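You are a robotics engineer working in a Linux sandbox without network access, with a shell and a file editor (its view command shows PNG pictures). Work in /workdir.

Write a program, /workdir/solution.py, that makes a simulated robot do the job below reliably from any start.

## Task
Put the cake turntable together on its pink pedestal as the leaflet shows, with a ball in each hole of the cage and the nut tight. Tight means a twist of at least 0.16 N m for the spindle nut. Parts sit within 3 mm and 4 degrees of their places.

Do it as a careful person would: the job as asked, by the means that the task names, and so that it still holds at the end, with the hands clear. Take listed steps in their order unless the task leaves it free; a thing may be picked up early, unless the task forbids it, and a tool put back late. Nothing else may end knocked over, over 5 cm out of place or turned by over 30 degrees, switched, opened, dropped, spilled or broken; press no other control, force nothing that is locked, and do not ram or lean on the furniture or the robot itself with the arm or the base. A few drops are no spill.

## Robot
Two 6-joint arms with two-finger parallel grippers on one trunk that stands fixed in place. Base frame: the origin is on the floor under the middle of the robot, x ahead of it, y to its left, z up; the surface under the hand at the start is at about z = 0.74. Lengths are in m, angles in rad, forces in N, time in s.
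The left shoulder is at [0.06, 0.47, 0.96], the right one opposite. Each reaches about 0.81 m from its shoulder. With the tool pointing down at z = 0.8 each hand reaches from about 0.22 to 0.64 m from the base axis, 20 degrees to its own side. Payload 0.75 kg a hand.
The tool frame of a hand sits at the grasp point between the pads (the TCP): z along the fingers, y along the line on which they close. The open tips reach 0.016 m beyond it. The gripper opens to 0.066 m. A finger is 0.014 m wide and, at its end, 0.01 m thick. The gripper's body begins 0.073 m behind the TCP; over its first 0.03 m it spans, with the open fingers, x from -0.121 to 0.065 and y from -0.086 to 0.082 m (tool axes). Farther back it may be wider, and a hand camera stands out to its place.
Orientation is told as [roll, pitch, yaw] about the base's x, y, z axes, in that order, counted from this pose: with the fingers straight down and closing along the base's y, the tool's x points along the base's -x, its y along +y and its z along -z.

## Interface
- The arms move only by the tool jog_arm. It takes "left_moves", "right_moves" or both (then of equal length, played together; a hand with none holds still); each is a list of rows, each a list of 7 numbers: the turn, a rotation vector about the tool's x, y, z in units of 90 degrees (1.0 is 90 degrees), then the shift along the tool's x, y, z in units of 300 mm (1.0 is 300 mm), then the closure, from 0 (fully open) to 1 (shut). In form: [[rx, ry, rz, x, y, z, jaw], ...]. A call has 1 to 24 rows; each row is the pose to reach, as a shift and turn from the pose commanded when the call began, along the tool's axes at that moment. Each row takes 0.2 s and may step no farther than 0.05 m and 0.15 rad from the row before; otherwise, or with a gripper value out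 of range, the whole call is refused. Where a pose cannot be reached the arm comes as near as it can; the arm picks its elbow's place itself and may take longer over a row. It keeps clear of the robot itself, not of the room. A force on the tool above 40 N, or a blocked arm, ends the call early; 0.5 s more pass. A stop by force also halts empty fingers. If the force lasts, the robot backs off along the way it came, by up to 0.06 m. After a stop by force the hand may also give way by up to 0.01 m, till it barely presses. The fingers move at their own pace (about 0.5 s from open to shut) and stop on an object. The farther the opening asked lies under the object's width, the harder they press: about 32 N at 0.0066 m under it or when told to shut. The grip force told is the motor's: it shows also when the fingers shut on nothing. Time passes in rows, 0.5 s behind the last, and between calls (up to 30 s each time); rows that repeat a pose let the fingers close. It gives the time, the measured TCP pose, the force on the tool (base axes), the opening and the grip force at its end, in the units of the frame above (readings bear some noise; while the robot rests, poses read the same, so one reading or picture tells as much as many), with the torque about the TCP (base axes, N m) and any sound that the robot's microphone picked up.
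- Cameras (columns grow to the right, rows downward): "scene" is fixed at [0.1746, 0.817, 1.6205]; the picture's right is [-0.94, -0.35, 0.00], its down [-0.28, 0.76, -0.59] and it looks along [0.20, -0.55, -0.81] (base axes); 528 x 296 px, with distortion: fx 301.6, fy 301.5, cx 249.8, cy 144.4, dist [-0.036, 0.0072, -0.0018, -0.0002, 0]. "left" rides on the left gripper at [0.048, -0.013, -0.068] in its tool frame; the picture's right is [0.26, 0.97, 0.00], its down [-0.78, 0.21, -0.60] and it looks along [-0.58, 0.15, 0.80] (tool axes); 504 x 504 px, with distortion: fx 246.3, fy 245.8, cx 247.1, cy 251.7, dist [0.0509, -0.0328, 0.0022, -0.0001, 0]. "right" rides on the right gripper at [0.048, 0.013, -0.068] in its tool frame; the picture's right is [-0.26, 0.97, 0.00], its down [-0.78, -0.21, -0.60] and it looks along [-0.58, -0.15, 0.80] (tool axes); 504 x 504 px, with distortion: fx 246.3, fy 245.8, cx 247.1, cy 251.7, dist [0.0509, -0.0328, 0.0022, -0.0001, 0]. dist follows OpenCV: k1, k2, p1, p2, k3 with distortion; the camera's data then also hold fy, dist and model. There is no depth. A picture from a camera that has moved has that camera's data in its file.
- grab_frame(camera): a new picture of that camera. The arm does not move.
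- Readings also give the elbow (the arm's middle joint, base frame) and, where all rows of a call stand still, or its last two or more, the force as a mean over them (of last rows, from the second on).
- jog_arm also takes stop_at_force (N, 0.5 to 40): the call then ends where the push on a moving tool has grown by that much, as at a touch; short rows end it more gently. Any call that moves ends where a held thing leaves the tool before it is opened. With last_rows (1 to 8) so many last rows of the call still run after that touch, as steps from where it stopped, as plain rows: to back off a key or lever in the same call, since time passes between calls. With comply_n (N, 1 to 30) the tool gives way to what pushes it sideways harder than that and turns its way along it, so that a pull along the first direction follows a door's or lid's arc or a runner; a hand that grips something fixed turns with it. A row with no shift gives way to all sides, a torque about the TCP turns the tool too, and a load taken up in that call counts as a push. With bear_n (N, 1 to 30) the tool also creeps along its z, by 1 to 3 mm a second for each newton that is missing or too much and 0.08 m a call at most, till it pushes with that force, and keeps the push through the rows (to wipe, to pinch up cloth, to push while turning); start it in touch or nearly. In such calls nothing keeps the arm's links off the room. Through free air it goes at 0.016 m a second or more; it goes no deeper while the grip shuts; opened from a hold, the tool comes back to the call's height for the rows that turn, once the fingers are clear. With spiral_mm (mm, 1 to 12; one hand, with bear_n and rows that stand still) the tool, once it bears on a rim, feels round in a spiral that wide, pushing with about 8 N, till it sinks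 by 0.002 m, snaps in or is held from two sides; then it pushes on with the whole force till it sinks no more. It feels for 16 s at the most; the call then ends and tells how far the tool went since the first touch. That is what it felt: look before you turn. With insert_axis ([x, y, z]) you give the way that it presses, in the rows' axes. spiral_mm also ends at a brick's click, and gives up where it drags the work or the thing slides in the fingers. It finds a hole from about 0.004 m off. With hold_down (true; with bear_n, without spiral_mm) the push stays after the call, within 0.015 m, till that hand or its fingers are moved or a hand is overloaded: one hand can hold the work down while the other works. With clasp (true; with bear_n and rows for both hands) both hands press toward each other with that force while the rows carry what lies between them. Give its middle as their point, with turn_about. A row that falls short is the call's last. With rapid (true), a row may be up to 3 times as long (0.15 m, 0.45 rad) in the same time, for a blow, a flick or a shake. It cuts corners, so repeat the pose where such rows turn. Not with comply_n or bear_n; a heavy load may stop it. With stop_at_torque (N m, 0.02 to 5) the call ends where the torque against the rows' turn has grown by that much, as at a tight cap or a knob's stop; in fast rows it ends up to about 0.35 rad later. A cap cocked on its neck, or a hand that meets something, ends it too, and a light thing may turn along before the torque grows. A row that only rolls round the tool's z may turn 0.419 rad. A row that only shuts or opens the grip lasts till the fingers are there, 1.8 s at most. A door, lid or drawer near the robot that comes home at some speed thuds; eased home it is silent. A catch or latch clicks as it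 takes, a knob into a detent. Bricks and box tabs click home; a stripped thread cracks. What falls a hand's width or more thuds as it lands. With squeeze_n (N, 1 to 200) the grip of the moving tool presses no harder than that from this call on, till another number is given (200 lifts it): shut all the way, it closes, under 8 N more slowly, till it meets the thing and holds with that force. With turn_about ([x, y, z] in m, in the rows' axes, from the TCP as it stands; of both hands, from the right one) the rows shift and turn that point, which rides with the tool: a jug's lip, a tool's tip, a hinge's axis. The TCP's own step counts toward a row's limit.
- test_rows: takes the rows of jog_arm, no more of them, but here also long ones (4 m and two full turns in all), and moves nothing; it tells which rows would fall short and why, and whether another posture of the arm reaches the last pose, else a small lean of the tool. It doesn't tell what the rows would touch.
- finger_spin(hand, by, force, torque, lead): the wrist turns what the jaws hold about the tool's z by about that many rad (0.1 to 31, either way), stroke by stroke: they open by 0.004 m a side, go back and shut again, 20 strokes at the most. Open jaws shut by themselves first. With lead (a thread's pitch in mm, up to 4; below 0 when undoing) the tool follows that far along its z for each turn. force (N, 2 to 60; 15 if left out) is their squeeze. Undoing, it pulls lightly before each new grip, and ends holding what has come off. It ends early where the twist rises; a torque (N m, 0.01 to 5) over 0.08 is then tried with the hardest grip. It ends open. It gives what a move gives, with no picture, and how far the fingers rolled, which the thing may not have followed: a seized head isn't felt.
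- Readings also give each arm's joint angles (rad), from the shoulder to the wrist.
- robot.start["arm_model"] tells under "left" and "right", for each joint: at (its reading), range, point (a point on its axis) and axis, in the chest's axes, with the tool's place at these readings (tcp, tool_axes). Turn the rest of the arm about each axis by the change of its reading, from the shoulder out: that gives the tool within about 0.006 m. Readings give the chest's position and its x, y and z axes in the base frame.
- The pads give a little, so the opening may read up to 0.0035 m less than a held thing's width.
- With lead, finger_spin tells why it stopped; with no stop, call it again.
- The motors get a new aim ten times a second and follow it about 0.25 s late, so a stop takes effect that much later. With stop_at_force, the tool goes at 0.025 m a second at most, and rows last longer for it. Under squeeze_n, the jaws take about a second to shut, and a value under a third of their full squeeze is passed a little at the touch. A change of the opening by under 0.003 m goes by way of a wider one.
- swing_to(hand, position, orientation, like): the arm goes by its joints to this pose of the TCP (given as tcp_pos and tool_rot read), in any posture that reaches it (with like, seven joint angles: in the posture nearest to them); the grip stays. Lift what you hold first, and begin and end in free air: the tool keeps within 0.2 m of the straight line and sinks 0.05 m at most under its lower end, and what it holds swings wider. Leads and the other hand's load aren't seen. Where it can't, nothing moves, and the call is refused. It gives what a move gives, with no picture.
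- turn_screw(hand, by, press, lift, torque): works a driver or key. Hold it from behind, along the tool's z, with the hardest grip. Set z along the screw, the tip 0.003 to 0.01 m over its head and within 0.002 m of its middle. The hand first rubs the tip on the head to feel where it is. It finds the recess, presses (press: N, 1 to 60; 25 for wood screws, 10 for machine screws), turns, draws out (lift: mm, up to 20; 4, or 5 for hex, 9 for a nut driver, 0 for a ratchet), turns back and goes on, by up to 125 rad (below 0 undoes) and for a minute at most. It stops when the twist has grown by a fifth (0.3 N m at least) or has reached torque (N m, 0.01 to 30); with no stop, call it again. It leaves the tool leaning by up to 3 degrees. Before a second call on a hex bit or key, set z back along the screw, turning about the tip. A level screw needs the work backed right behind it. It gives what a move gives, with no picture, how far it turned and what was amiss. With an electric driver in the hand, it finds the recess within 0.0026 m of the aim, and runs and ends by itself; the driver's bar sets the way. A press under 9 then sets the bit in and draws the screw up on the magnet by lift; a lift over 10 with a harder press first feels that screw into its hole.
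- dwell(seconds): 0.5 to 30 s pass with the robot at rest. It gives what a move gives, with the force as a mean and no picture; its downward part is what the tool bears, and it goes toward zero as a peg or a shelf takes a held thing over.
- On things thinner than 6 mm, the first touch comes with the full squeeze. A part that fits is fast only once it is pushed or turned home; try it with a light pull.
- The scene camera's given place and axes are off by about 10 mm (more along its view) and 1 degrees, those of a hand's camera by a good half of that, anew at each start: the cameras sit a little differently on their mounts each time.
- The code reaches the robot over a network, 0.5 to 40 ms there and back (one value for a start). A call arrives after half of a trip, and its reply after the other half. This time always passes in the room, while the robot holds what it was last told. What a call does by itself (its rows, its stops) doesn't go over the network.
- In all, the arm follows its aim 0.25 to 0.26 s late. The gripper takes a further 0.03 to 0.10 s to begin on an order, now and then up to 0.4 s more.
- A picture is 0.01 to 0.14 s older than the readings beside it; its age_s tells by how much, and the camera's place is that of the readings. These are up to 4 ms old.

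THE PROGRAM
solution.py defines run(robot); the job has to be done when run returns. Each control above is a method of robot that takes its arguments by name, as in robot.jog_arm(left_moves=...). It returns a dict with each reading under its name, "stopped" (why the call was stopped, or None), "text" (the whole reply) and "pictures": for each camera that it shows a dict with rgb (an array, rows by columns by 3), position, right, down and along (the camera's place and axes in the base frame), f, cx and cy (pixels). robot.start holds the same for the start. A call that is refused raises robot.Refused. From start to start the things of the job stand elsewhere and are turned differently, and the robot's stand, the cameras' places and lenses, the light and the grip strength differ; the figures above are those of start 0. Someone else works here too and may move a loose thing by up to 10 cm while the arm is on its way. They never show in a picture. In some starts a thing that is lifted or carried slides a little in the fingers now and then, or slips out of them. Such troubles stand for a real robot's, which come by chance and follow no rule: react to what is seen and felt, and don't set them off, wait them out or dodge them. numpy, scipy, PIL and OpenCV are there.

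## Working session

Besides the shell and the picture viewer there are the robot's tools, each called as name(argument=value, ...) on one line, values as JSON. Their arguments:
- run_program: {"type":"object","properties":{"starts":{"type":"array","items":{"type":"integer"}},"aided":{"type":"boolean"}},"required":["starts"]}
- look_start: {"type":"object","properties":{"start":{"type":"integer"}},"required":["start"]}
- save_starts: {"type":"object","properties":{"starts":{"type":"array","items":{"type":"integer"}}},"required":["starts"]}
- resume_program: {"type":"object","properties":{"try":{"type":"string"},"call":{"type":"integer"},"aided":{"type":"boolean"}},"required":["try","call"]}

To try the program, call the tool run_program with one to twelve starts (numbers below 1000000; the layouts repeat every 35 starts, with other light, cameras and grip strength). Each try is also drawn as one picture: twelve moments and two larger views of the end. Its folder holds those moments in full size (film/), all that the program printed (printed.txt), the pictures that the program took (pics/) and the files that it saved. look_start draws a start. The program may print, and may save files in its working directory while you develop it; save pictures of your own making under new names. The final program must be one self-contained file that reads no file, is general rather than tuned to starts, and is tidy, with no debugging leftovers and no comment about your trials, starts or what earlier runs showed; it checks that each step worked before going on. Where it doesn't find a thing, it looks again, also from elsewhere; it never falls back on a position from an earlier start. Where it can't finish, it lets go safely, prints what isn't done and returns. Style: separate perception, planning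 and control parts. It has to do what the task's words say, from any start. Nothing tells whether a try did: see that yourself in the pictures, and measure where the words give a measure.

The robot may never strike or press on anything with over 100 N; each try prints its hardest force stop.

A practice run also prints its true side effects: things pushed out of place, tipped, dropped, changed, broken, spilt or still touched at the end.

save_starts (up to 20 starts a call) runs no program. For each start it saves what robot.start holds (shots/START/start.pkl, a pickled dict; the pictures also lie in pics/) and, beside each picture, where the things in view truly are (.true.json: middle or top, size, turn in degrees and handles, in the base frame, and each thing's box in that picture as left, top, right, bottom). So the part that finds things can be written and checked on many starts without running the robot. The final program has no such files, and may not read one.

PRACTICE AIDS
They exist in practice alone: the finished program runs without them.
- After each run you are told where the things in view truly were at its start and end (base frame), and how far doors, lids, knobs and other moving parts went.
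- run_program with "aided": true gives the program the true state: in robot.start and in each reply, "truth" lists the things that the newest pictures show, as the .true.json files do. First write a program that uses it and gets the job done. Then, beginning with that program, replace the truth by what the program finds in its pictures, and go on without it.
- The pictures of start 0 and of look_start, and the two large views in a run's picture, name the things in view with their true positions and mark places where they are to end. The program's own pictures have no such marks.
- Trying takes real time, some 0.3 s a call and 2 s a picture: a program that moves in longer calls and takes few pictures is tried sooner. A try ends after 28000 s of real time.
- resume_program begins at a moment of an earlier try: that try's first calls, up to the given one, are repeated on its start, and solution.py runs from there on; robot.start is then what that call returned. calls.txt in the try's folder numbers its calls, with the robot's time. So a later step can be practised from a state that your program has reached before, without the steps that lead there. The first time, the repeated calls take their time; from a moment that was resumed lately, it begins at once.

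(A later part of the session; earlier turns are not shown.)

```bash
cd /workdir && sed -n 180,225p src/d_control.py && cat src/b_perception.py | sed -n 1,330p
```

```text
        if norm(arm.tool[:3, 3] - rest[:3, 3]) > 0.03:
            self.go(arm, rest)

    def travel(self, arm, tool):
        """Takes the hand and its load through free air to a pose, the other hand out of the way."""
        other = self.right if arm is self.left else self.left
        if other.chain.sign * (tool[1, 3] - other.tool[1, 3]) < 0.36:
            self.park(other)
        self.go(arm, tool)

    def rise(self, arm, height):
        arm.trim = np.zeros(6)
        arm.move(within_reach(arm.chain, shifted(arm.chain.true_pose(arm.goal), height * UP)), pace=0.012)

    # ---- looking

    def view(self, arm, tool):
        self.travel(arm, tool)
        return arm.look()

    def sweep(self, arm):
        """Pictures of the arm's half of the table, from well above everything on it."""
        return [self.view(arm, pose([x, y, 0.98], attitude(heading, lean))) for x, y, heading, lean in self.STANDS[arm.hand]]

    def nearest_arm(self, spot):
        return min(self.arms, key=lambda arm: norm(arm.chain.shoulder - spot))

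    def look_round(self, spot, turns=(-1.2, 0, 1.2), arm=None):
        """Pictures of a spot from above and from several sides."""
        arm = arm or self.nearest_arm(spot)
        tools = [viewpoint(arm.chain, np.r_[spot[:2], 0.78], turn, 0.15 * abs(turn)) for turn in turns]
        return [self.view(arm, tool) for tool in tools if tool is not None and tool[2, 3] > 0.91 and tool[0, 3] < 0.58]

    def locate(self, shape):
        """A loose part of this kind. If none is known, it is sought where one was last seen, then everywhere."""
        room, spot = self.room, self.last_seen.pop(shape, None)
        if spot is not None:
            room.find(shape, self.look_round(spot), (spot, 0.16))
        if not room.loose(shape):
            room.find(shape, self.sweep(self.left) + self.sweep(self.right))
        if not room.loose(shape):
            raise Trouble(f"no {shape.name} can be found")
        return min(room.loose(shape), key=lambda thing: norm(thing.spot - room.on_axis(0)))

    def miss(self, thing):
        """Forgets a part that is not where it should be, so that it will be sought."""


# ======================================================================================================
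# Perception
# ======================================================================================================

class Shape:
    """A part as the camera sees it: edges and round bodies about an origin in the middle of its foot.

    Bodies are cylinders (radius, bottom, top). A cue names the colour on the inner side of an outline;
    a hint names what must show near the part's middle for a spot to be worth a closer look.
    """

    def __init__(self, name, bodies=(), hint=None):
        self.name, self.bodies, self.hint = name, list(bodies), hint
        self.edges, self.walls, self.sphere = [], [], 0.0

    def edge(self, points, tangents, faces, cue, crease):
        """Edge points between two faces; they show as an outline, or also as a crease."""
        spread = [np.broadcast_to(np.array(item, float), np.shape(points)) for item in (points, tangents, *faces)]
        self.edges.append((*spread, cue, crease))
        return self

    def rim(self, radius, height, lid=1, cue=None, crease=False, hole=False, at=(0, 0), count=None):
        around = compass(count or int(np.clip(radius * 1500, 20, 96)))
        return self.edge(np.r_[at, height] + radius * around, np.cross(UP, around),
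                         (-around if hole else around, lid * UP), cue, crease)

    def drum(self, radius, bottom, top, cue=None, **options):
        if top - bottom > 0.6 * radius and not options:
            self.walls.append((radius, bottom, top, cue))
        return self.rim(radius, top, 1, cue, **options).rim(radius, bottom, -1, cue, **options)

    def bore(self, radius, height, at=(0, 0)):
        return self.rim(radius, height, crease=True, hole=True, at=at)

    def plate(self, radius, bottom, top, cue):
        return self.rim(radius, top, 1, cue, crease=True).rim(radius, bottom, -1, cue)

    def line(self, start, end, outward, cue=None, count=16):
        points = np.linspace(start, end, count)
        return self.edge(points, unit(points[-1] - points[0]), (outward, outward), cue, None)

    def ball(self, radius):
        self.sphere = radius
        return self

    def add(self, other, lift=0.0):
        """Takes in the edges of another part that stands higher by the lift."""
        self.edges += [(points + lift * UP, *rest) for points, *rest in other.edges]
        self.walls += [(radius, bottom + lift, top + lift, cue) for radius, bottom, top, cue in other.walls]
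        return self

    def outline(self, eye, every=1):
        """Yields points, unit steps outward across the sight line, which points show, and the cue."""
        eye = eye[..., None, :]
        for points, tangents, first, second, cue, crease in self.edges:
            points, tangents, first, second = (item[::every] for item in (points, tangents, first, second))
            sight = eye - points
            faces = (sight * first).sum(-1) > 0, (sight * second).sum(-1) > 0
            across = unit(np.cross(tangents, sight))
            across *= np.sign((across * (first + second)).sum(-1, keepdims=True) + 1e-9)
            shows = faces[0] | faces[1] if crease else faces[0] ^ faces[1]
            yield points + 0 * sight, across, shows | (crease is None), cue
        for radius, bottom, top, cue in self.walls:
            heights = np.linspace(bottom, top, int((top - bottom) / 0.0025) + 2)[1:-1][::every]
            graze = np.arccos(np.minimum(1, radius / (norm(eye[..., :2], axis=-1) + 1e-9)))
            angles = np.arctan2(eye[..., 1], eye[..., 0]) + graze * np.repeat([1, -1], len(heights))
            across = np.stack([np.cos(angles), np.sin(angles), 0 * angles], -1)
            yield radius * across + np.tile(heights, 2)[:, None] * UP, across, graze + 0 * angles > 0.2, cue
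        if self.sphere:
            sight, around = eye - self.sphere * UP, compass(32 // every)
            level = unit(np.cross(sight, [0.02, 0.03, 1.0]))
            across = around[:, :1] * level + around[:, 1:2] * np.cross(unit(sight), level)
            reach = self.sphere / np.sqrt(1 - self.sphere ** 2 / (sight ** 2).sum(-1, keepdims=True))
            yield self.sphere * UP + reach * across, across, np.ones(across.shape[:-1], bool), None

    def hides(self, points, eye, shrink=0.0006):
        """Which points lie behind one of the bodies."""
        sight, hidden = eye - points, np.zeros(points.shape[:-1], bool)
        climb = np.where(abs(sight[..., 2]) < 1e-9, 1e-9, sight[..., 2])
        nearest = -(points[..., :2] * sight[..., :2]).sum(-1) / ((sight[..., :2] ** 2).sum(-1) + 1e-12)
        for radius, bottom, top in self.bodies:
            ends = np.clip([(height - points[..., 2]) / climb for height in (bottom + shrink, top - shrink)], 0, 1)
            passing = points[..., :2] + np.clip(nearest, ends.min(0), ends.max(0))[..., None] * sight[..., :2]
            hidden |= (ends[0] != ends[1]) & (norm(passing, axis=-1) < radius - shrink)
        return hidden

    @property
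    def radius(self):
        return max((body[0] for body in self.bodies), default=0.15)

    @property
    def height(self):
        return max((body[2] for body in self.bodies), default=0.0)


# Heights above the pedestal's foot.
RACE, DISC_SEAT, PLATTER_SEAT, HUB_TOP, SHOULDER = 0.0543, 0.0733, 0.0786, 0.0943, 0.095
NUT_SEAT, NUT_START, THREAD_TOP = 0.0975, 0.1057, 0.109
PITCH = 0.00125
CAGE_PLATE, POCKETS = 0.008, 0.047 * compass(6)
SKIRT, SOCKET_DEPTH, RIM = 0.025, 0.034, np.array([-0.11, 0.0, 0.032])
TRAY_FLOOR, TRAY_RIM, TRAY_HALF, POST_SPOT = 0.004, 0.012, np.array([0.17, 0.14]), np.array([0.045, 0.0, 0.004])
LEAFLET_HALF, LEAFLET_TOP = 0.21, np.array([0.193, 0.0, 0.265])
WORK_AREA = np.array([[0.2, -0.55], [0.78, 0.95]])

BASE = Shape("base").rim(0.085, 0.0078, cue="pink", crease=True)
PEDESTAL = Shape("pedestal", [(0.085, 0, 0.0078), (0.0645, 0.047, RACE), (0.005, RACE, THREAD_TOP)])
PEDESTAL.add(BASE).rim(0.06425, RACE, cue="grey", crease=True)
BUSH = Shape("bush", [(0.009, 0, 0.041)], "brass").drum(0.009, 0.0005, 0.0402, "yellow")
CAGE = Shape("cage", [(0.064, 0.003, CAGE_PLATE), (0.0147, 0, 0.018)]).plate(0.064, 0.003, CAGE_PLATE, "green")
CAGE_HOLES = Shape("holes", CAGE.bodies).add(CAGE)
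for pocket in POCKETS:
    CAGE_HOLES.bore(0.0101, CAGE_PLATE, pocket[:2])
CAGE.bore(0.0095, 0.018)
BALL = Shape("ball", [(0.0095, 0, 0.019)], "glint").ball(0.0095)
DISC = Shape("disc", [(0.064, 0, 0.0053), (0.02, 0.0053, 0.021)]).drum(0.064, 0, 0.0053, "dark").bore(0.0094, 0.021)
NUT = Shape("nut", [(0.014, 0, 0.0115), (0.0122, 0.0115, 0.013)], "brass").drum(0.0137, 0.001, 0.0114, "yellow")
NUT.bore(0.0042, 0.013)
PLATTER = Shape("platter", [(0.0343, 0, SKIRT), (0.11, SKIRT, 0.039)]).rim(0.11, 0.039, cue="white", crease=True)
PLATTER_SIDE = Shape("platter's side", [(0.0343, 0, SOCKET_DEPTH), (0.11, SOCKET_DEPTH, 0.039)])
PLATTER_SIDE.rim(0.11, 0.039, crease=True, count=300).rim(0.11, SKIRT, -1, crease=True, count=300)
PLATTER_SIDE.rim(0.0343, 0, -1, crease=True).walls.append((0.0343, 0, SKIRT, None))
POST = Shape("post", [(0.02, 0, 0.06)])


def tray_shape():
    shape = Shape("tray")
    for normal in compass(4):
        middle, along = np.r_[TRAY_HALF, 0] * normal + TRAY_RIM * UP, np.r_[TRAY_HALF - 0.025, 0] * np.cross(UP, normal)
        shape.line(middle - along, middle + along, normal, "grey", 24)
    return shape


def leaflet_shape():
    half = np.array([0, LEAFLET_HALF, 0])
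    shape = Shape("leaflet").line(-half, half, -LEAFLET_TOP, "white", 40)
    return shape.line(half, half + LEAFLET_TOP / 2, half, "white").line(-half, LEAFLET_TOP / 2 - half, -half, "white")


TRAY, LEAFLET = tray_shape(), leaflet_shape()

FINGER_TIP, FINGER_FRONT, FINGER_BACK = 0.0152, 0.008, -0.0016


def finger_corners(side, width):
    """A finger's two corners at the tip, and the ways in which its outline runs back from them."""
    near, far = (np.array([x, side * width / 2, FINGER_TIP]) for x in (FINGER_FRONT, FINGER_BACK))
    return near, far, np.array([0.209, side * 0.414, -1]), np.array([-0.350, side * 0.0953, -1])


def fingers_shape(width):
    shape = Shape("fingers")
    for side in (1, -1):
        near, far, near_way, far_way = finger_corners(side, width)
        back = near + [0, side * 0.0026, 0]
        shape.line(0.85 * near + 0.15 * far, 0.15 * near + 0.85 * far, [0, -side, 1], "dark", 8)
        shape.line(far + 0.003 * far_way, far + 0.05 * far_way, [-1, -side, 0], "dark", 24)
        shape.line(back + 0.003 * near_way, back + 0.036 * near_way, [1, side * 0.3, 1], "dark", 20)
    return shape


@dataclass(eq=False)
class Thing:
    """Something in the room, where it was last seen, and whether it is built into the turntable."""
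    shape: Shape
    place: np.ndarray
    fitted: bool = False

    @property
    def spot(self):
        return self.place[:3, 3]

    def hides(self, points, eye):
        inward = inv(self.place)
        return self.shape.hides(apply(inward, points), apply(inward, eye), -0.0015)

    def distance(self, points, footprint=False):
        """How far the points are from it, or from the ground that it takes up."""
        x, y, z = np.moveaxis(apply(inv(self.place), points), -1, 0)
        if self.shape is LEAFLET:
            slope = unit(LEAFLET_TOP)
            return np.max([z * slope[0] - x * slope[2], abs(y) - LEAFLET_HALF, z - LEAFLET_TOP[2]], 0)
        if self.shape is TRAY:
            beyond = np.stack([abs(x), abs(y)], -1) - TRAY_HALF + 0.02
            outside = norm(np.maximum(beyond, 0), axis=-1) + np.minimum(beyond.max(-1), 0) - 0.02
            rim = np.maximum(abs(outside + 0.004) - 0.004, z - TRAY_RIM)
            return rim if footprint else np.minimum(rim, np.maximum(outside, z - TRAY_FLOOR + 0.004))
        if footprint:
            return np.hypot(x, y) - self.shape.bodies[0][0]
        gaps = [(np.hypot(x, y) - radius, np.maximum(bottom - z, z - top)) for radius, bottom, top in self.shape.bodies]
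        return np.min([np.hypot(*np.maximum(gap, 0)) + np.minimum(np.maximum(*gap), 0) for gap in gaps], 0)


def sample(image, pixels):
    flat = np.asarray(pixels, np.float32).reshape(-1, 2)
    rows = np.concatenate([flat, np.zeros((256 - len(flat) % 256, 2), np.float32)]).reshape(-1, 256, 2)
    values = cv2.remap(image, rows, None, cv2.INTER_LINEAR, borderMode=cv2.BORDER_REPLICATE)
    return values.reshape(-1, *image.shape[2:])[:len(flat)].reshape(pixels.shape[:-1] + image.shape[2:])


class Camera:
    """A hand's camera: its lens, where it truly sits on the hand, and its colour cast."""

    WOOD = np.array([1.0, 0.775, 0.5])

    def __init__(self, shot, chain, joints):
        self.chain = chain
        self.focus, self.centre = np.array([shot["f"], shot["fy"]]), np.array([shot["cx"], shot["cy"]])
        self.distortion = np.array(shot["dist"], float)
        self.told = inv(chain.forward(joints)) @ self.place_of(shot)
        self.mount = self.by_fingers = self.told
        self.gains = np.ones(3, np.float32)

    @staticmethod
    def place_of(shot):
        axes = np.array([shot["right"], shot["down"], shot["along"]]).T
        return pose(shot["position"], Rotation.from_matrix(axes).as_matrix())

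    def project(self, points):
        depth = np.maximum(points[..., 2], 1e-4)
        x, y = points[..., 0] / depth, points[..., 1] / depth
        k1, k2, p1, p2, k3 = self.distortion
        square = np.minimum(x * x + y * y, 2.5)
        radial = 1 + square * (k1 + square * (k2 + square * k3))
        radial, mixed = radial + 2 * np.clip(p1 * y + p2 * x, -0.1, 0.1), square[..., None] * [p2, p1]
        return (np.stack([x * radial, y * radial], -1) + mixed) * self.focus + self.centre

    def balance(self, images):
        """Sets the gains so that the table's wood has the same hue in every light."""
        colours = np.concatenate([image[:220:4, ::4].reshape(-1, 3) for image in images]).astype(float)
        colours = colours[(colours[:, 0] > 50) & (colours[:, 0] < 245)]
        hues = colours / colours[:, :1]
        wood = (hues[:, 2] < 0.72 * hues[:, 1]) & (hues[:, 2] > 0.15) & (hues[:, 1] > 0.5) & (hues[:, 1] < 0.9)
        if wood.sum() > 200:
            self.gains = (self.WOOD / np.median(hues[wood], 0)).astype(np.float32)


class Picture:
    """A picture of a hand's camera, with the arm's posture and what the hand itself covers."""

    def __init__(self, camera, shot, width):
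        self.camera, self.raw, self.width = camera, shot["rgb"], width
        self.joints = camera.chain.inverse(camera.place_of(shot) @ inv(camera.told))
        self.forget()

    def forget(self):
        """Drops what was worked out with an earlier calibration."""
        self.layers = {}

    @property
    def tool(self):
        return self.camera.chain.true_pose(self.joints)

    @property
    def place(self):
        return self.tool @ self.camera.mount

    def layer(self, name):
        """The colours, a colour cue, or the pixels in which the room cannot be seen."""
        if name not in self.layers:
            self.layers[name] = np.float32(self.covered() if name == "covered" else self.tint(name))
        return self.layers[name]

    def tint(self, name):
        if name == "colour":
            return cv2.GaussianBlur(self.raw.astype(np.float32) * self.camera.gains, (0, 0), 0.7)
        colour = self.layer("colour")
        red, green, blue = cv2.split(colour)
        light = (red + green + blue) / 3 + 8
        if name == "pink":
            return np.clip(((red + blue) / 2 - green) / light * 5, 0, 1)
        if name == "green":
            return np.log(np.maximum(green - np.maximum(red, blue), 0) + 0.1 * light + 3) * 0.7
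        if name == "yellow":
            glare = np.clip(np.minimum(np.minimum(red, green / self.camera.gains[1]) - 215, green - blue) / 20, 0, 1)
            return np.maximum(3 * glare, 5 * (np.minimum(green, red * 0.95) - blue) / (green + 6))
        if name == "brass":
            return cv2.dilate(self.layer("yellow"), np.ones((15, 15))) > 2.5
        if name == "glint":
            peaks = cv2.morphologyEx(np.log(light), cv2.MORPH_TOPHAT, np.ones((11, 11)))
            return cv2.dilate(peaks, np.ones((21, 21))) > 0.12
        if name == "grey":
            return np.clip(1.4 - (red - np.minimum(green, blue)) / light * 3, 0, 1)
        if name == "white":
            return 2 * np.log(blue + 8)
        return -2 * np.log(light)

    def covered(self):
        mask = np.ones(self.raw.shape[:2], np.uint8)
        mask[4:-4, 4:-4] = 0
        for side in (1, -1):
            near, far, near_way, far_way = finger_corners(side, self.width)
            back = near + [0, side * 0.0026, 0]
            chain = [far + length * far_way for length in (0.075, 0.06, 0.04, 0.02, 0)] + [near]
            chain += [back + length * near_way for length in (0, 0.015, 0.03)]
            pixels = self.camera.project(apply(inv(self.camera.mount), np.array(chain)))
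            edge = np.sign(pixels[-1, 0] - pixels[5, 0]) * 2000
            rise = min(0, (pixels[-1, 1] - pixels[-2, 1]) / abs(pixels[-1, 0] - pixels[-2, 0]))
            corners = [pixels[-1] + [edge, 2000 * rise], [edge, 2000], [pixels[0, 0], 2000]]
            cv2.fillPoly(mask, [np.int32(np.vstack([pixels, corners]).round())], 1)
        return cv2.dilate(mask, np.ones((7, 7), np.uint8))

    def clear(self, pixels):
        return sample(self.layer("covered"), pixels) < 0.5

    def trace(self, pixels, normals, cue, reach):
        """How far along each normal the best edge lies, in pixels, and whether there is one."""
        steps = np.arange(-reach - 2, reach + 2.01, 0.5)
        lines = pixels[:, None] + steps[:, None] * normals[:, None]
        colours, steps = sample(self.layer("colour"), lines), steps[4:-4]
        slope = norm(colours[:, 5:-3] - colours[:, 3:-5], axis=2)
        score = slope / np.sqrt(colours[:, 4:-4].mean(2) + 10) * np.exp(-0.7 * (steps / reach) ** 2)
        if cue:
            level = sample(self.layer(cue), lines)
            score *= np.clip(3 * (level[:, :-8] - level[:, 8:]) - 0.15, 0, 1)
        score[:, 1:-1] *= (slope[:, 1:-1] >= slope[:, 2:]) & (slope[:, 1:-1] > slope[:, :-2])
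        score[:, [0, -1]] = 0
        rows, best = np.arange(len(pixels)), np.clip(score.argmax(1), 1, len(steps) - 2)
        before, peak, after = (slope[rows, best + step] for step in (-1, 0, 1))
        fine = np.clip(0.25 * (before - after) / np.minimum(before - 2 * peak + after, -1e-6), -0.5, 0.5)
        return steps[best] + fine, score[rows, best] > 0.3


@dataclass
class Fit:
    """Where a shape was found; the share of its visible outline that lies on edges tells how surely."""
    place: np.ndarray
    count: int
```

```bash
cd /workdir && cat src/b_perception.py | sed -n 330,705p; cat dev/mk.sh; cat dev/ed.py; ls dev
```

```text
    count: int
    visible: int
    weight: np.ndarray

    @property
    def share(self):
        return self.count / max(self.visible, 1)


def measure(shape, place, picture, reach, blockers):
    """The outline's misses in pixels, how they change with the shape's pose, and which have an edge."""
    relative = inv(picture.place) @ place
    eye, parts = inv(relative)[:3, 3], [(np.zeros(0), np.zeros((0, 6)), np.zeros(0, bool))]
    for points, across, shows, cue in shape.outline(eye):
        pixels = picture.camera.project(apply(relative, points))
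        shows = shows & (bool(shape.sphere) | ~shape.hides(points, eye))
        if shape.name != "fingers":
            shows &= picture.clear(pixels)
        for blocker in blockers:
            shows &= ~blocker.hides(apply(place, points), apply(place, eye))
        if not shows.any():
            continue
        points, across, pixels = points[shows], across[shows], pixels[shows]
        moved = picture.camera.project(apply(relative, points[:, None] + 1e-5 * np.eye(3)))
        flow = (moved - pixels[:, None]) / 1e-5
        along = np.einsum("ni,nij->nj", np.cross(across, eye - points), flow)
        normals = unit(along[:, ::-1] * [1, -1])
        normals *= np.sign(np.einsum("ni,nij,nj->n", across, flow, normals))[:, None]
        pull = np.einsum("nij,nj->ni", flow, normals)
        misses, found = picture.trace(pixels, normals, cue, reach)
        parts.append((misses, np.c_[pull, np.cross(points, pull)], found))
    return [np.concatenate(column) for column in zip(*parts)]


def fit(shape, guess, pictures, doubt, reaches=(8, 5, 3, 2), blockers=()):
    """Moves the shape from a guess, uncertain by doubt in its own six axes, onto the pictures' edges."""
    place, prior = guess, np.diag(1 / np.square(doubt))
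    for reach in reaches:
        misses, slopes, found = map(np.concatenate, zip(*(measure(shape, place, picture, reach, blockers)
                                                          for picture in pictures)))
        drift, step = untwist(inv(guess) @ place), np.zeros(6)
        for scale in reach * np.array([1, 0.5, 0.3, 0.2, 0.2]):
            trust = found / (1 + ((misses - slopes @ step) / scale) ** 2) / max(1, reach / 2) ** 2
            weight = slopes.T @ (slopes * trust[:, None])
            step = np.linalg.solve(weight + prior, slopes.T @ (trust * misses) - prior @ drift)
        place = place @ twist(step)
    hits = found & (abs(misses - slopes @ step) < 0.8)
    return Fit(place, int(hits.sum()), len(hits), weight)


def outline_likeness(shape, picture, spots, rotation):
    """For each spot: how well the colours on both sides of the outline fit, and how much of it shows."""
    place = picture.place
    eyes, inward = np.float32((place[:3, 3] - spots) @ rotation), np.float32(rotation.T @ place[:3, :3])
    total, seen, whole = np.zeros((3, len(spots)))
    for points, across, shows, cue in shape.outline(eyes, 2):
        sight, offset = points - eyes[:, None], across * (0.002 if shape.radius < 0.03 else 0.007)
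        inner, outer = (picture.camera.project((sight + way * offset) @ inward) for way in (-1, 1))
        clear = shows & picture.clear(inner) & picture.clear(outer)
        if cue:
            contrast = sample(picture.layer(cue), inner) - sample(picture.layer(cue), outer)
            total += (np.clip(contrast / 0.7, -1, 1) * clear).sum(1)
            seen, whole = seen + clear.sum(1), whole + shows.sum(1)
    return total / np.maximum(seen, 1), seen / np.maximum(whole, 1)


def ball_rings(picture, spots, rings, count):
    """Pixels on rings about each ball; the inner ones follow the core, in which it mirrors the room."""
    inward, radius = inv(picture.place), BALL.sphere
    sight = apply(inward, spots + radius * UP)
    level, middle = unit(np.cross(sight, [0, 1, 0])), picture.camera.project(sight)
    axes = [(picture.camera.project(sight + radius * way) - picture.camera.project(sight - radius * way)) / 2
            for way in (level, np.cross(unit(sight), level))]
    rise = picture.camera.project(apply(inward, spots + 1.2 * radius * UP)) - middle
    rings = np.array(rings)[:, None, None]
    around = np.einsum("rai,inj->nraj", rings * compass(count)[:, :2], np.array(axes))
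    return middle[:, None, None] + around + rise[:, None, None] * (rings < 0.8)


def ball_likeness(shape, picture, spots, rotation):
    """A steel ball shows as a grey core with a glint, closed all round and not part of any bright line."""
    pixels = ball_rings(picture, spots, (0.15, 0.35, 0.55, 0.75, 0.95, 1.2, 1.5), 16)
    colours = sample(picture.layer("colour"), pixels) + 8
    logs, light = np.log(colours), np.log(colours.mean(-1))
    blue, core = logs[..., 2] - logs[..., 0], np.sort(light[:, :3].reshape(len(spots), -1))
    peak = core[:, -3:].mean(1)

    def line_through(rings):
        return rings.max(1).reshape(-1, 2, 8).min(1).max(1)

    glint = np.minimum(peak - np.maximum(core[:, :24].mean(1), np.sort(light[:, 3])[:, -5]), 0.6)
    closed = np.log(np.sort(norm(np.diff(logs[:, 1:6], axis=1), axis=-1).sum(1))[:, :3].mean(1) + 0.05)
    lone = np.clip(peak - line_through(light[:, 4:6]), -0.2, 0.5)
    grey = np.clip(blue[:, :3].mean((1, 2)) - line_through(blue[:, 5:]), -0.2, 0.4)
    tinted = np.minimum(abs(logs[:, :3] @ [-0.5, 1, -0.5]).mean((1, 2)), 0.2)
    shade = np.clip(np.median(light[:, 5:], (1, 2)) - np.median(light[:, 3:5], (1, 2)), -0.3, 0.2)
    score = 0.4 * glint + 0.37 * closed + 1.15 * lone + 0.65 * grey - 5.5 * tinted + shade + 0.04
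    if np.median(norm(spots - picture.place[:3, 3], axis=1)) < 0.18:
        rim = np.log(sample(picture.layer("colour"), ball_rings(picture, spots, (0.9, 1.05, 1.2), 32)) + 8)
        steps = norm(np.diff(rim, axis=1), axis=-1)
        score = 0.4 * score + 0.8 * np.clip(10 * steps[:, 0] - 15 * steps[:, 1], -0.3, 1).mean(1)
    return np.maximum(score, 0), picture.clear(pixels).mean((1, 2)) ** 3


def roughness(picture, spot):
    """How mottled a pocket looks: a ball mirrors the room, the bare race is plain. None if it is hidden."""
    pixels = ball_rings(picture, spot[None] - 0.002 * UP, (0.15, 0.3, 0.45, 0.6), 16).reshape(-1, 2)
    colours = sample(picture.layer("colour"), pixels)
    steel = colours[:, 1] < 1.15 * np.maximum(colours[:, 0], colours[:, 2])
    if not picture.clear(pixels).all() or steel.sum() < 25:
        return None
    light, plane = np.log(colours[steel].mean(1) + 8), np.c_[pixels - pixels.mean(0), np.ones(len(pixels))][steel]
    return np.median(abs(light - plane @ np.linalg.lstsq(plane, light, rcond=None)[0]))


def search(shape, pictures, level, things=(), around=None, least=0.25, rotation=np.eye(3)):
    """Places where the pictures together show such a part, as (score, pose), best first.

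    The level is the height of the part's lowest point; around is a middle and how far from it to look."""
    low, high = WORK_AREA if around is None else (around[0][:2] - around[1], around[0][:2] + around[1])
    step = 0.008 if shape.radius > 0.03 else 0.002 if (high - low).max() > 0.05 else 0.001
    level += shape.height / 2 if rotation[2, 2] > 0.5 else shape.radius
    middles = np.stack(np.meshgrid(*map(np.arange, low, high, [step] * 2), level), -1).reshape(-1, 3)
    for thing in things:
        middles = middles[thing.distance(middles) > 0.6 * min(shape.radius, shape.height / 2)]
    spots, (total, weights) = middles - shape.height / 2 * rotation[:, 2], np.zeros((2, len(middles)))
    for picture in pictures:
        place = picture.place
        ranges = norm(middles - place[:3, 3], axis=1)
        pixels = picture.camera.project(apply(inv(place), middles))
        keep = np.flatnonzero((abs(pixels - picture.camera.centre) < 290).all(1) & (ranges < 0.52))
        if shape.hint:
            keep = keep[picture.clear(pixels[keep])]
        for thing in things:
            keep = keep[~thing.hides(middles[keep], place[:3, 3])]
        weight = 1 / np.maximum(ranges, 0.2) ** 2
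        if shape.hint:
            near = sample(picture.layer(shape.hint), pixels[keep]) > 0.5
            weights[keep[~near]] += weight[keep[~near]]
            keep = keep[near]
        for some in (keep[first:first + 8000] for first in range(0, len(keep), 8000)):
            score, showing = (ball_likeness if shape.sphere else outline_likeness)(shape, picture, spots[some], rotation)
            counts = weight[some] * showing * (showing > 0.4)
            total[some] += score * counts
            weights[some] += counts
    scores, found = total / (weights + 2), []
    while len(found) < 12 and len(spots) and scores.max() > least:
        near = norm(spots - spots[scores.argmax()], axis=1) < 1.7 * shape.radius
        crest = np.maximum(scores - 0.8 * scores.max(), 0) * near
        found.append((scores.max(), pose(crest @ spots / crest.sum(), rotation)))
        scores[near] = -1
    return found


def calibrate_mount(camera, pictures):
    """Finds where the camera sits on the hand from the outline of the open fingers."""
    still = Picture.__new__(Picture)
    still.camera, still.joints, still.width = camera, pictures[0].joints, pictures[0].width
    still.raw, still.layers = np.sort([picture.raw for picture in pictures], 0)[len(pictures) * 3 // 4], {}
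    shape, camera.mount = fingers_shape(still.width), camera.told
    fits = [fit(shape, still.tool @ pose(offset), [still], [0.006] * 3 + [0.008] * 3, (30, 20, 12, 7, 4, 3, 2, 2))
            for offset in [(0, 0, 0), (0.008, 0, 0), (-0.008, 0, 0), (0, 0, 0.01), (0, 0, -0.01)]]
    best = max(fits, key=lambda found: found.count)
    camera.mount = camera.by_fingers = inv(best.place) @ still.tool @ camera.told
    return best


def sight(shape, picture, level):
    """A large part in one picture, fitted so loosely that the arm's errors do not matter; or None."""
    best = None
    for _, guess in search(shape, [picture], level)[:2]:
        found = fit(shape, guess, [picture], [0.02, 0.02, 0.015, 0.07, 0.07, 1e-4], (12, 8, 5, 3, 2, 2))
        fair = found.place[2, 2] > 0.98 and abs(found.place[2, 3] - level) < 0.04
        if fair and found.share > 0.72 and found.count > 55 and (best is None or found.count > best.count):
            best = found
    return best


def calibrate_arms(cameras, sightings, levels, slack=0.0006):
    """Finds the joints' errors that make all sightings of the large parts agree.

    A sighting is a picture, a shape, its pose in the camera's frame, and the weight of that pose.
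    Returns where the parts stand.
    """
    size = 18 * len(cameras)
    shapes = list(dict.fromkeys(shape for _, shape, _, _ in sightings))
    spots = [np.median([(picture.place @ seen)[:3, 3] for picture, other, seen, _ in sightings if other is shape], 0)
             for shape in shapes]
    start = np.r_[np.zeros(size), np.ravel([[*spot[:2], levels[shape][0]] for shape, spot in zip(shapes, spots)])]
    doubt = np.r_[np.tile(np.repeat([0.01, 0.045, 0.003, 0.005, slack, 0.002], 3), len(cameras)),
                  np.ravel([[0.1, 0.1, levels[shape][1]] for shape in shapes])]
    noise = np.diag(np.square([0.0003, 0.0003, 0.0004, 0.003, 0.003]))
    whiten = [inv(np.linalg.cholesky(inv(weight[:5, :5] + np.eye(5)) + noise)) for *_, weight in sightings]
    backs = [inv(seen) for _, _, seen, _ in sightings]

    def misses(values):
        arms = dict(zip(cameras, values[:size].reshape(-1, 18)))
        places, views, rows = values[size:].reshape(-1, 3), {}, []
        for (picture, shape, _, _), back, scale in zip(sightings, backs, whiten):
            if picture not in views:
                camera, own = picture.camera, arms[picture.camera]
                views[picture] = inv(camera.chain.true_pose(picture.joints, own[:12]) @ twist(own[12:]) @ camera.by_fingers)
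            error = back @ views[picture]
            rows.append(scale @ np.r_[apply(error, places[shapes.index(shape)]), -error[1, 2], error[0, 2]])
        return np.array(rows)

    values, trust = start, np.ones(len(sightings))
    for limit in (40, 12, 5, 3):
        values = least_squares(lambda x: np.r_[(misses(x) * trust[:, None]).ravel(), (x - start) / doubt], values,
                               x_scale=doubt, method="lm", max_nfev=3 * len(values)).x
        bad = norm(misses(values), axis=1)
        trust = 1 / (1 + (bad / limit) ** 2)
    for camera, own in zip(cameras, values[:size].reshape(-1, 18)):
        camera.chain.errors, camera.mount = own[:12], twist(own[12:]) @ camera.by_fingers
    return dict(zip(shapes, values[size:].reshape(-1, 3)))


def floor_at(spot, things):
    """The height of the table or tray under a spot."""
    trays = [thing for thing in things if thing.shape is TRAY]
    on_tray = any((abs(apply(inv(tray.place), spot)[:2]) < TRAY_HALF).all() for tray in trays)
    return TABLE + TRAY_FLOOR * on_tray


def fit_held(shape, held, picture):
    """A part's pose between the fingers, or None if the picture does not show it there."""
    if shape is PLATTER:
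        pinch = pose(RIM)
        guesses = [held @ pinch @ pose(rotation=rot_y(droop) @ rot_z(swing)) @ inv(pinch) @ pose(rotation=rot_z(-swing))
                   for droop in np.arange(-2, 3) * 0.07 for swing in (-0.08, 0, 0.08)]
        shape, doubt = PLATTER_SIDE, [0.005] * 3 + [0.06, 0.06, 1e-4]
    else:
        guesses, doubt = [held], [0.002] * 3 + ([1e-4] * 3 if shape is BALL else [0.06, 0.06, 1e-4])
    found = max((fit(shape, picture.tool @ guess, [picture], doubt, (12, 8, 5, 3, 2, 2)) for guess in guesses),
                key=lambda option: option.count)
    return inv(picture.tool) @ found.place if found.share > 0.45 else None


class Room:
    """The things on the table, as the pictures have shown them."""

    LANDMARKS = {PEDESTAL: (TABLE, 0.0003), CAGE: (TABLE + TRAY_FLOOR, 0.002), DISC: (TABLE + TRAY_FLOOR, 0.002),
                 PLATTER: (TABLE + 0.017, 0.02)}  # the height of each one's foot, and how sure that is
    LIKENESS = {BALL: 0.42, BUSH: 0.5, NUT: 0.5}  # the least score that makes a spot worth a visit

    def __init__(self):
        self.things, self.sightings, self.false_spots = [], [], []
        self.filled = [False] * len(POCKETS)

    def loose(self, shape):
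        return [thing for thing in self.things if thing.shape is shape and not thing.fitted]

    def built_in(self, shape):
        return next((thing for thing in self.things if thing.shape is shape and thing.fitted), None)

    def besides(self, *things):
        return [thing for thing in self.things if thing not in things]

    def on_axis(self, height):
        return self.built_in(PEDESTAL).spot + height * UP

    def pocket(self, index):
        return apply(self.built_in(CAGE).place, POCKETS[index])

    def note_landmarks(self, pictures):
        for picture, (shape, (level, _)) in itertools.product(pictures, self.LANDMARKS.items()):
            found = sight(shape, picture, level)
            if found:
                self.sightings.append((picture, shape, inv(picture.place) @ found.place, found.weight))

    def sighted(self, shape):
        """Roughly where a landmark has been seen, or None."""
        spots = [(picture.place @ seen)[:3, 3] for picture, other, seen, _ in self.sightings if other is shape]
        return np.median(spots, 0) if spots else None

    def furnish(self, cameras, pictures):
        """Calibrates the arms on the landmarks, then finds all the rest in the pictures."""
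        spots = calibrate_arms(cameras, self.sightings, self.LANDMARKS)
        self.things = [Thing(shape, pose(spot), shape is PEDESTAL) for shape, spot in spots.items()]
        for picture in pictures:
            picture.forget()
        for shape, count, around in ((LEAFLET, 1, (np.array([0.7, 0.2]), np.array([0.2, 0.4]))), (TRAY, 2, None)):
            for _, guess in search(shape, pictures, TABLE, around=around, least=0.45)[:count]:
                found = fit(shape, guess, pictures, [0.01, 0.01, 1e-4, 1e-4, 1e-4, 0.05], blockers=self.things)
                self.things.append(Thing(shape, found.place))
        for shape in (PLATTER, DISC, CAGE, BUSH, NUT):
            if not self.loose(shape):
                self.find(shape, pictures)
        for tray, platter in itertools.product(self.loose(TRAY), self.loose(PLATTER)):
            if norm(tray.spot - platter.spot) < 0.2:
                self.things.append(Thing(POST, tray.place @ pose(POST_SPOT)))
        self.find(BALL, pictures, most=len(POCKETS))

    def find(self, shape, pictures, around=None, most=1):
        """Searches the pictures for loose parts of a kind; True if it adds any."""
        others = [thing for thing in self.things if not (shape is PLATTER and thing.shape is POST)]
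        levels = (TABLE + 0.002, TABLE + 0.03) if shape is PLATTER else (TABLE + 0.002,)
        least, options = self.LIKENESS.get(shape, 0.4), []
        for score, place in (option for level in levels for option in search(shape, pictures, level, others, around, least)):
            options.append((score - 0.1 * sum(norm(place[:3, 3] - spot) < 0.01 for spot in self.false_spots), place))
        best = [place for score, place in sorted(options, key=lambda option: -option[0])[:most] if score > least]
        for place in best:
            if shape.radius > 0.03:
                place = fit(shape, place, pictures, [0.006, 0.006, 0.004, 0.02, 0.02, 1e-4], blockers=others).place
            else:
                place[2, 3] = floor_at(place[:3, 3], self.things)
            self.things.append(Thing(shape, place))
        return bool(best)

    def refit(self, thing, picture, height_doubt=0.001):
        """Measures a part anew from close by; False if it is not there."""
        shape, place = thing.shape, thing.place
        if shape.radius < 0.03 and not thing.fitted:
            spots = search(shape, [picture], thing.spot[2], around=(thing.spot, 0.012), least=0.45)
            if not spots:
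                return False
            place = spots[0][1]
        if shape is not BALL:
            doubt = [0.003, 0.003, height_doubt, 10 * height_doubt, 10 * height_doubt, 1e-4]
            reaches = (5, 3, 2, 2) if shape.radius < 0.03 else (12, 8, 5, 3, 2, 2)
            found = fit(shape, place, [picture], doubt, reaches, self.besides(thing))
            if found.share < 0.45 or found.count < 10:
                return False
            place = found.place
        thing.place = place
        return True

    def stack_shape(self):
        """The turntable as far as it is built: its base and the topmost wide part show best."""
        stack = [(thing.shape, thing.spot[2] - self.on_axis(0)[2]) for thing in self.things
                 if thing.fitted and thing.shape is not BALL]
        shape = Shape("turntable", [(radius, bottom + lift, top + lift)
                                    for part, lift in stack for radius, bottom, top in part.bodies])
        part, lift = max((item for item in stack if item[0].radius > 0.03), key=lambda item: item[1])
        return shape.add(part) if part is PEDESTAL else shape.add(BASE).add(part, lift)

    def move_stack(self, spot):
        shift = spot - self.on_axis(0)
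        for thing in self.things:
            if thing.fitted:
                thing.place = shifted(thing.place, shift)

    def refit_stack(self, picture, blockers=()):
        """Measures the turntable anew if enough of it shows; False if it is plainly not where it was."""
        others = [thing for thing in self.things if not thing.fitted or thing.shape is BALL] + list(blockers)
        found = fit(self.stack_shape(), pose(self.on_axis(0)), [picture], [0.003, 0.003, 0.0015, 0.01, 0.01, 1e-4],
                    (12, 8, 5, 3, 2, 2), others)
        if found.count >= 20 and found.share > 0.45:
            self.move_stack(apply(found.place, HUB_TOP * UP) - HUB_TOP * UP)
        return found.share > 0.25 or found.visible < 30

    def find_stack(self, pictures):
        shape = self.stack_shape()
        for _, guess in search(shape, pictures, TABLE, around=(self.on_axis(0), 0.15), least=0.3)[:1]:
            self.move_stack(fit(shape, guess, pictures, [0.006, 0.006, 0.001, 0.005, 0.005, 1e-4]).place[:3, 3])

    def inspect_cage(self, picture, blockers=()):
        """Finds how the cage is turned and which of its pockets hold a ball; False if it does not show."""
        cage, eye = self.built_in(CAGE), picture.place[:3, 3]
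        balls = [thing for thing in self.things if thing.shape is BALL and thing.fitted]
        blockers = [self.built_in(BUSH), self.built_in(PEDESTAL), *blockers]
        fits = [fit(CAGE_HOLES, pose(cage.spot, cage.place[:3, :3] @ rot_z(turn)), [picture],
                    [0.003, 0.003, 0.001, 0.01, 0.01, 0.08], blockers=blockers) for turn in np.arange(-3, 4) * 0.15]
        found = max(fits, key=lambda option: option.count)
        if found.share < 0.45 or found.count < 30:
            return False
        self.move_stack(found.place[:3, 3] - RACE * UP)
        cage.place = pose(cage.spot, rot_z(np.arctan2(found.place[1, 0], found.place[0, 0])))
        for index in range(len(POCKETS)):
            rough = roughness(picture, self.pocket(index))
            core = self.pocket(index) + 0.008 * UP + 0.005 * compass(6)
            if rough is not None and not any(blocker.hides(core, eye).any() for blocker in blockers):
                self.filled[index] = bool(rough > 0.12)
        self.things = self.besides(*balls) + [Thing(BALL, pose(self.pocket(index)), True)
                                              for index in np.flatnonzero(self.filled)]
        return True
#!/bin/bash
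# dev/mk.sh [LAST] [RUN CK] [extra file]
cd /workdir; R=None; [ -n "$2" ] && [ "$2" != "-" ] && R="('$2',$3)"
(cat src/*.py dev/rec.py; echo "RESUME=$R; LAST=${1:-99}"; cat dev/harness.py; [ -n "$4" ] && cat $4) > solution.py
cd /tmp && python3 -c "import sys; sys.path.insert(0,'/workdir'); import solution"; date +%T
G,P,C,D,J=['/workdir/src/'+x for x in ('a_geometry.py','b_perception.py','c_planning.py','d_control.py','e_job.py')]
def sub(f,a,b):
    s=open(f).read(); assert s.count(a)==1,(f,s.count(a),a); open(f,'w').write(s.replace(a,b))
def block(f,start,end,new):
    s=open(f).read(); a=s.index(start); b=s.index(end,a+1) if end else len(s); open(f,'w').write(s[:a]+new+s[b:])
ba.py
ba2.py
ba3.py
cam.py
ctl.py
ctl2.py
dry.py
e1.py
e2.py
e3.py
e4.py
ed.py
fing.py
harness.py
jm.py
kin.py
lag.py
lag2.py
lib.py
mk.sh
mont.py
off.py
off2.py
off3.py
ov.py
rec.py
sheet.py
t1.py
t10.py
t11.py
t12.py
t13.py
t14.py
t15.py
t16.py
t17.py
t18.py
t19.py
t2.py
t20.py
t21.py
t22.py
t3.py
t4.py
t5.py
t6.py
t7.py
t8.py
t9.py
truth.py
vf.py
x1.py
x2.py
x3.py
x4.py
x5.py
x6.py
x7.py
xlib.py
zoom.py
```

```bash
cd /workdir && cat dev/harness.py dev/rec.py; ls runs | tail -30
```

```text
import io as _io, sys as _sys
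_SH={v.name:v for v in list(globals().values()) if isinstance(v,Shape)}
class _P(_pk.Pickler):
    def persistent_id(s,o):
        if isinstance(o,Shape) and _SH.get(o.name) is o: return 'S'+o.name
        if isinstance(o,Recorder): return 'robot'
        if isinstance(o,type) and globals().get(o.__name__) is o and o.__module__==Job.__module__: return 'C'+o.__name__
def _dump(job,f):
    job.room.sightings=[]
    for a in job.hands.arms: a.reply={k:v for k,v in a.reply.items() if k!='pictures'}
    _P(open(f,'wb')).dump(job)
def _load(f,robot):
    class U(_pk.Unpickler):
        def persistent_load(s,i): return robot if i=='robot' else _SH[i[1:]] if i[0]=='S' else globals()[i[1:]]
    return U(open(f,'rb')).load()
_LOG=open('dev.txt','w') if 'runs' in __import__('os').getcwd() or 1 else None
_R=[None]
def _say(*a):
    r=_R[0]; n=r.base+sum(c[0]!='note' for c in r.calls)-1 if r else 0
    print(n,*[np.round(x*1e3,1).tolist() if isinstance(x,np.ndarray) else round(x,3) if isinstance(x,float) else x for x in a],file=_LOG,flush=True)
_fit0=fit
def fit(shape,guess,pictures,doubt,*a,**k):
    f=_fit0(shape,guess,pictures,doubt,*a,**k)
    if _R[0] and _R[0].on and len(pictures)==1:
        _say('  fit',shape.name,f.place[:3,3],'moved',f.place[:3,3]-guess[:3,3],'tilt',f.place[:2,2],float(f.share),f.count) if shape.name not in('holes',"platter's side") or len(k)+len(a)==1 and doubt[0]==.003 else 0
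        p=pictures[0]; _R[0].note('fit',name=shape.name,count=f.count,shape=(shape.bodies,shape.edges,shape.walls) if shape.name=='turntable' else None,rel=inv(p.place)@f.place,guess=inv(p.place)@guess,share=f.share,mount=p.camera.mount,gains=p.camera.gains,errors=p.camera.chain.errors,told=p.camera.told)
    return f
_move0=Arm.move
def _move(s,*t,**k):
    r=_move0(s,*t,**k)
    if _R[0].on: _say(' ',s.hand[0],'move',t[-1][:3,3],'lean %.2f'%np.arccos(min(1,-t[-1][2,2])),'miss',s.tool[:3,3]-t[-1][:3,3],'w %.1f'%(s.width*1e3),r or '')
    return r
Arm.move=_move
_open0=Arm.set_opening
def _open(s,w,*a,**k):
    r=_open0(s,w,*a,**k); _say(' ',s.hand[0],'jaw',w,'w %.1f'%(s.width*1e3),s.reply[s.hand+'_grasp_force'],r or ''); return r
Arm.set_opening=_open
_held0=fit_held
def fit_held(shape,held,picture):
    h=_held0(shape,held,picture); _say('  held',shape.name,*((h[:3,3],h[:3,2],'at',(picture.tool@h)[:3,3],(picture.tool@h)[:2,2]) if h is not None else ['NONE'])); return h
_rough0=roughness
def roughness(p,s):
    r=_rough0(p,s); print(' r %s'%(r if r is None else round(r,2)),end='',file=_LOG); return r
_roll0=Arm.roll
def _roll(s,*a,**k):
    r=_roll0(s,*a,**k); _say('  roll %.3f -> %.3f wind %.2f'%(a[0],s.joints[5],s.wind_up),s.reply[s.hand+'_ft_torque'][2],s.tool[:3,3],s.reply['stopped'] or ''); return r
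Arm.roll=_roll
_print=print
def print(*a,**k):
    if 'file' not in k and a and str(a[0]).startswith('Trouble'): _say('!!',*a); _sys.exc_info()[0] in (Trouble,None) or _say(_tb.format_exc()); a=('[%d]'%(_R[0].base+sum(c[0]!='note' for c in _R[0].calls)-1),a[0][9:70]); k={'end':' '}
    _print(*a,**k)
def run(robot):
    robot=_R[0]=Recorder(robot); robot.base=0; robot.on=False; first=0
    try:
        if RESUME:
            job=_load(f'/workdir/runs/{RESUME[0]}/ck{RESUME[1]}.pkl',robot); first=RESUME[1]; robot.base=job.ncall
        else: job=Job(robot)
        for k,(name,step) in list(enumerate(job.steps()))[first:LAST]:
            job.ncall=robot.base+sum(c[0]!='note' for c in robot.calls)-1; robot.on=k>0
            _dump(job,f'ck{k}.pkl'); _say('STEP',k,name); t0=_tm.process_time(); ok=job.persist(step); _say('cpu',_tm.process_time()-t0)
            if k==0:
                for t in job.room.things: _say(t.shape.name,t.spot)
            if not ok: print('FAILED',k,name); break
        else:
            job.ncall=robot.base+sum(c[0]!='note' for c in robot.calls)-1; _dump(job,f'ck{k+1}.pkl'); _say('STEP',k+1); print('ok',k)
        if LAST>20: job.persist(job.withdraw)
    except Exception: print(_tb.format_exc()[-600:])
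    robot.save()


# ---------------------------------------------------------------- dev harness
import pickle as _pk, time as _tm, traceback as _tb
class Recorder:
    def __init__(s,robot):
        s._r=robot; s.start=robot.start; s.Refused=robot.Refused; s.calls=[('start',{},s._pack(robot.start))]
    def _pack(s,r):
        r=dict(r)
        if r.get('pictures'): r['pictures']={k:{**v,'rgb':cv2.imencode('.png',v['rgb'],[cv2.IMWRITE_PNG_COMPRESSION,1])[1]} for k,v in r['pictures'].items()}
        return r
    def __getattr__(s,n):
        def f(**kw):
            r=getattr(s._r,n)(**kw); s.calls.append((n,kw,s._pack(r))); return r
        return f
    def note(s,tag,**kw): s.calls.append(('note',tag,kw))
    def save(s): _pk.dump(s.calls,open('log.pkl','wb'))
012_start2
012_start31
012_start5
013_start0
014_start13
014_start15
014_start27
014_start28
014_start7
014_start9
015_start0
016_start0
017_start0
018_start0
019_start0
020_start0
021_start0
021_start20
021_start27
021_start7
022_start27
023_start27
024_start38
024_start42
024_start44
024_start47
024_start55
024_start57
024_start61
024_start68
```

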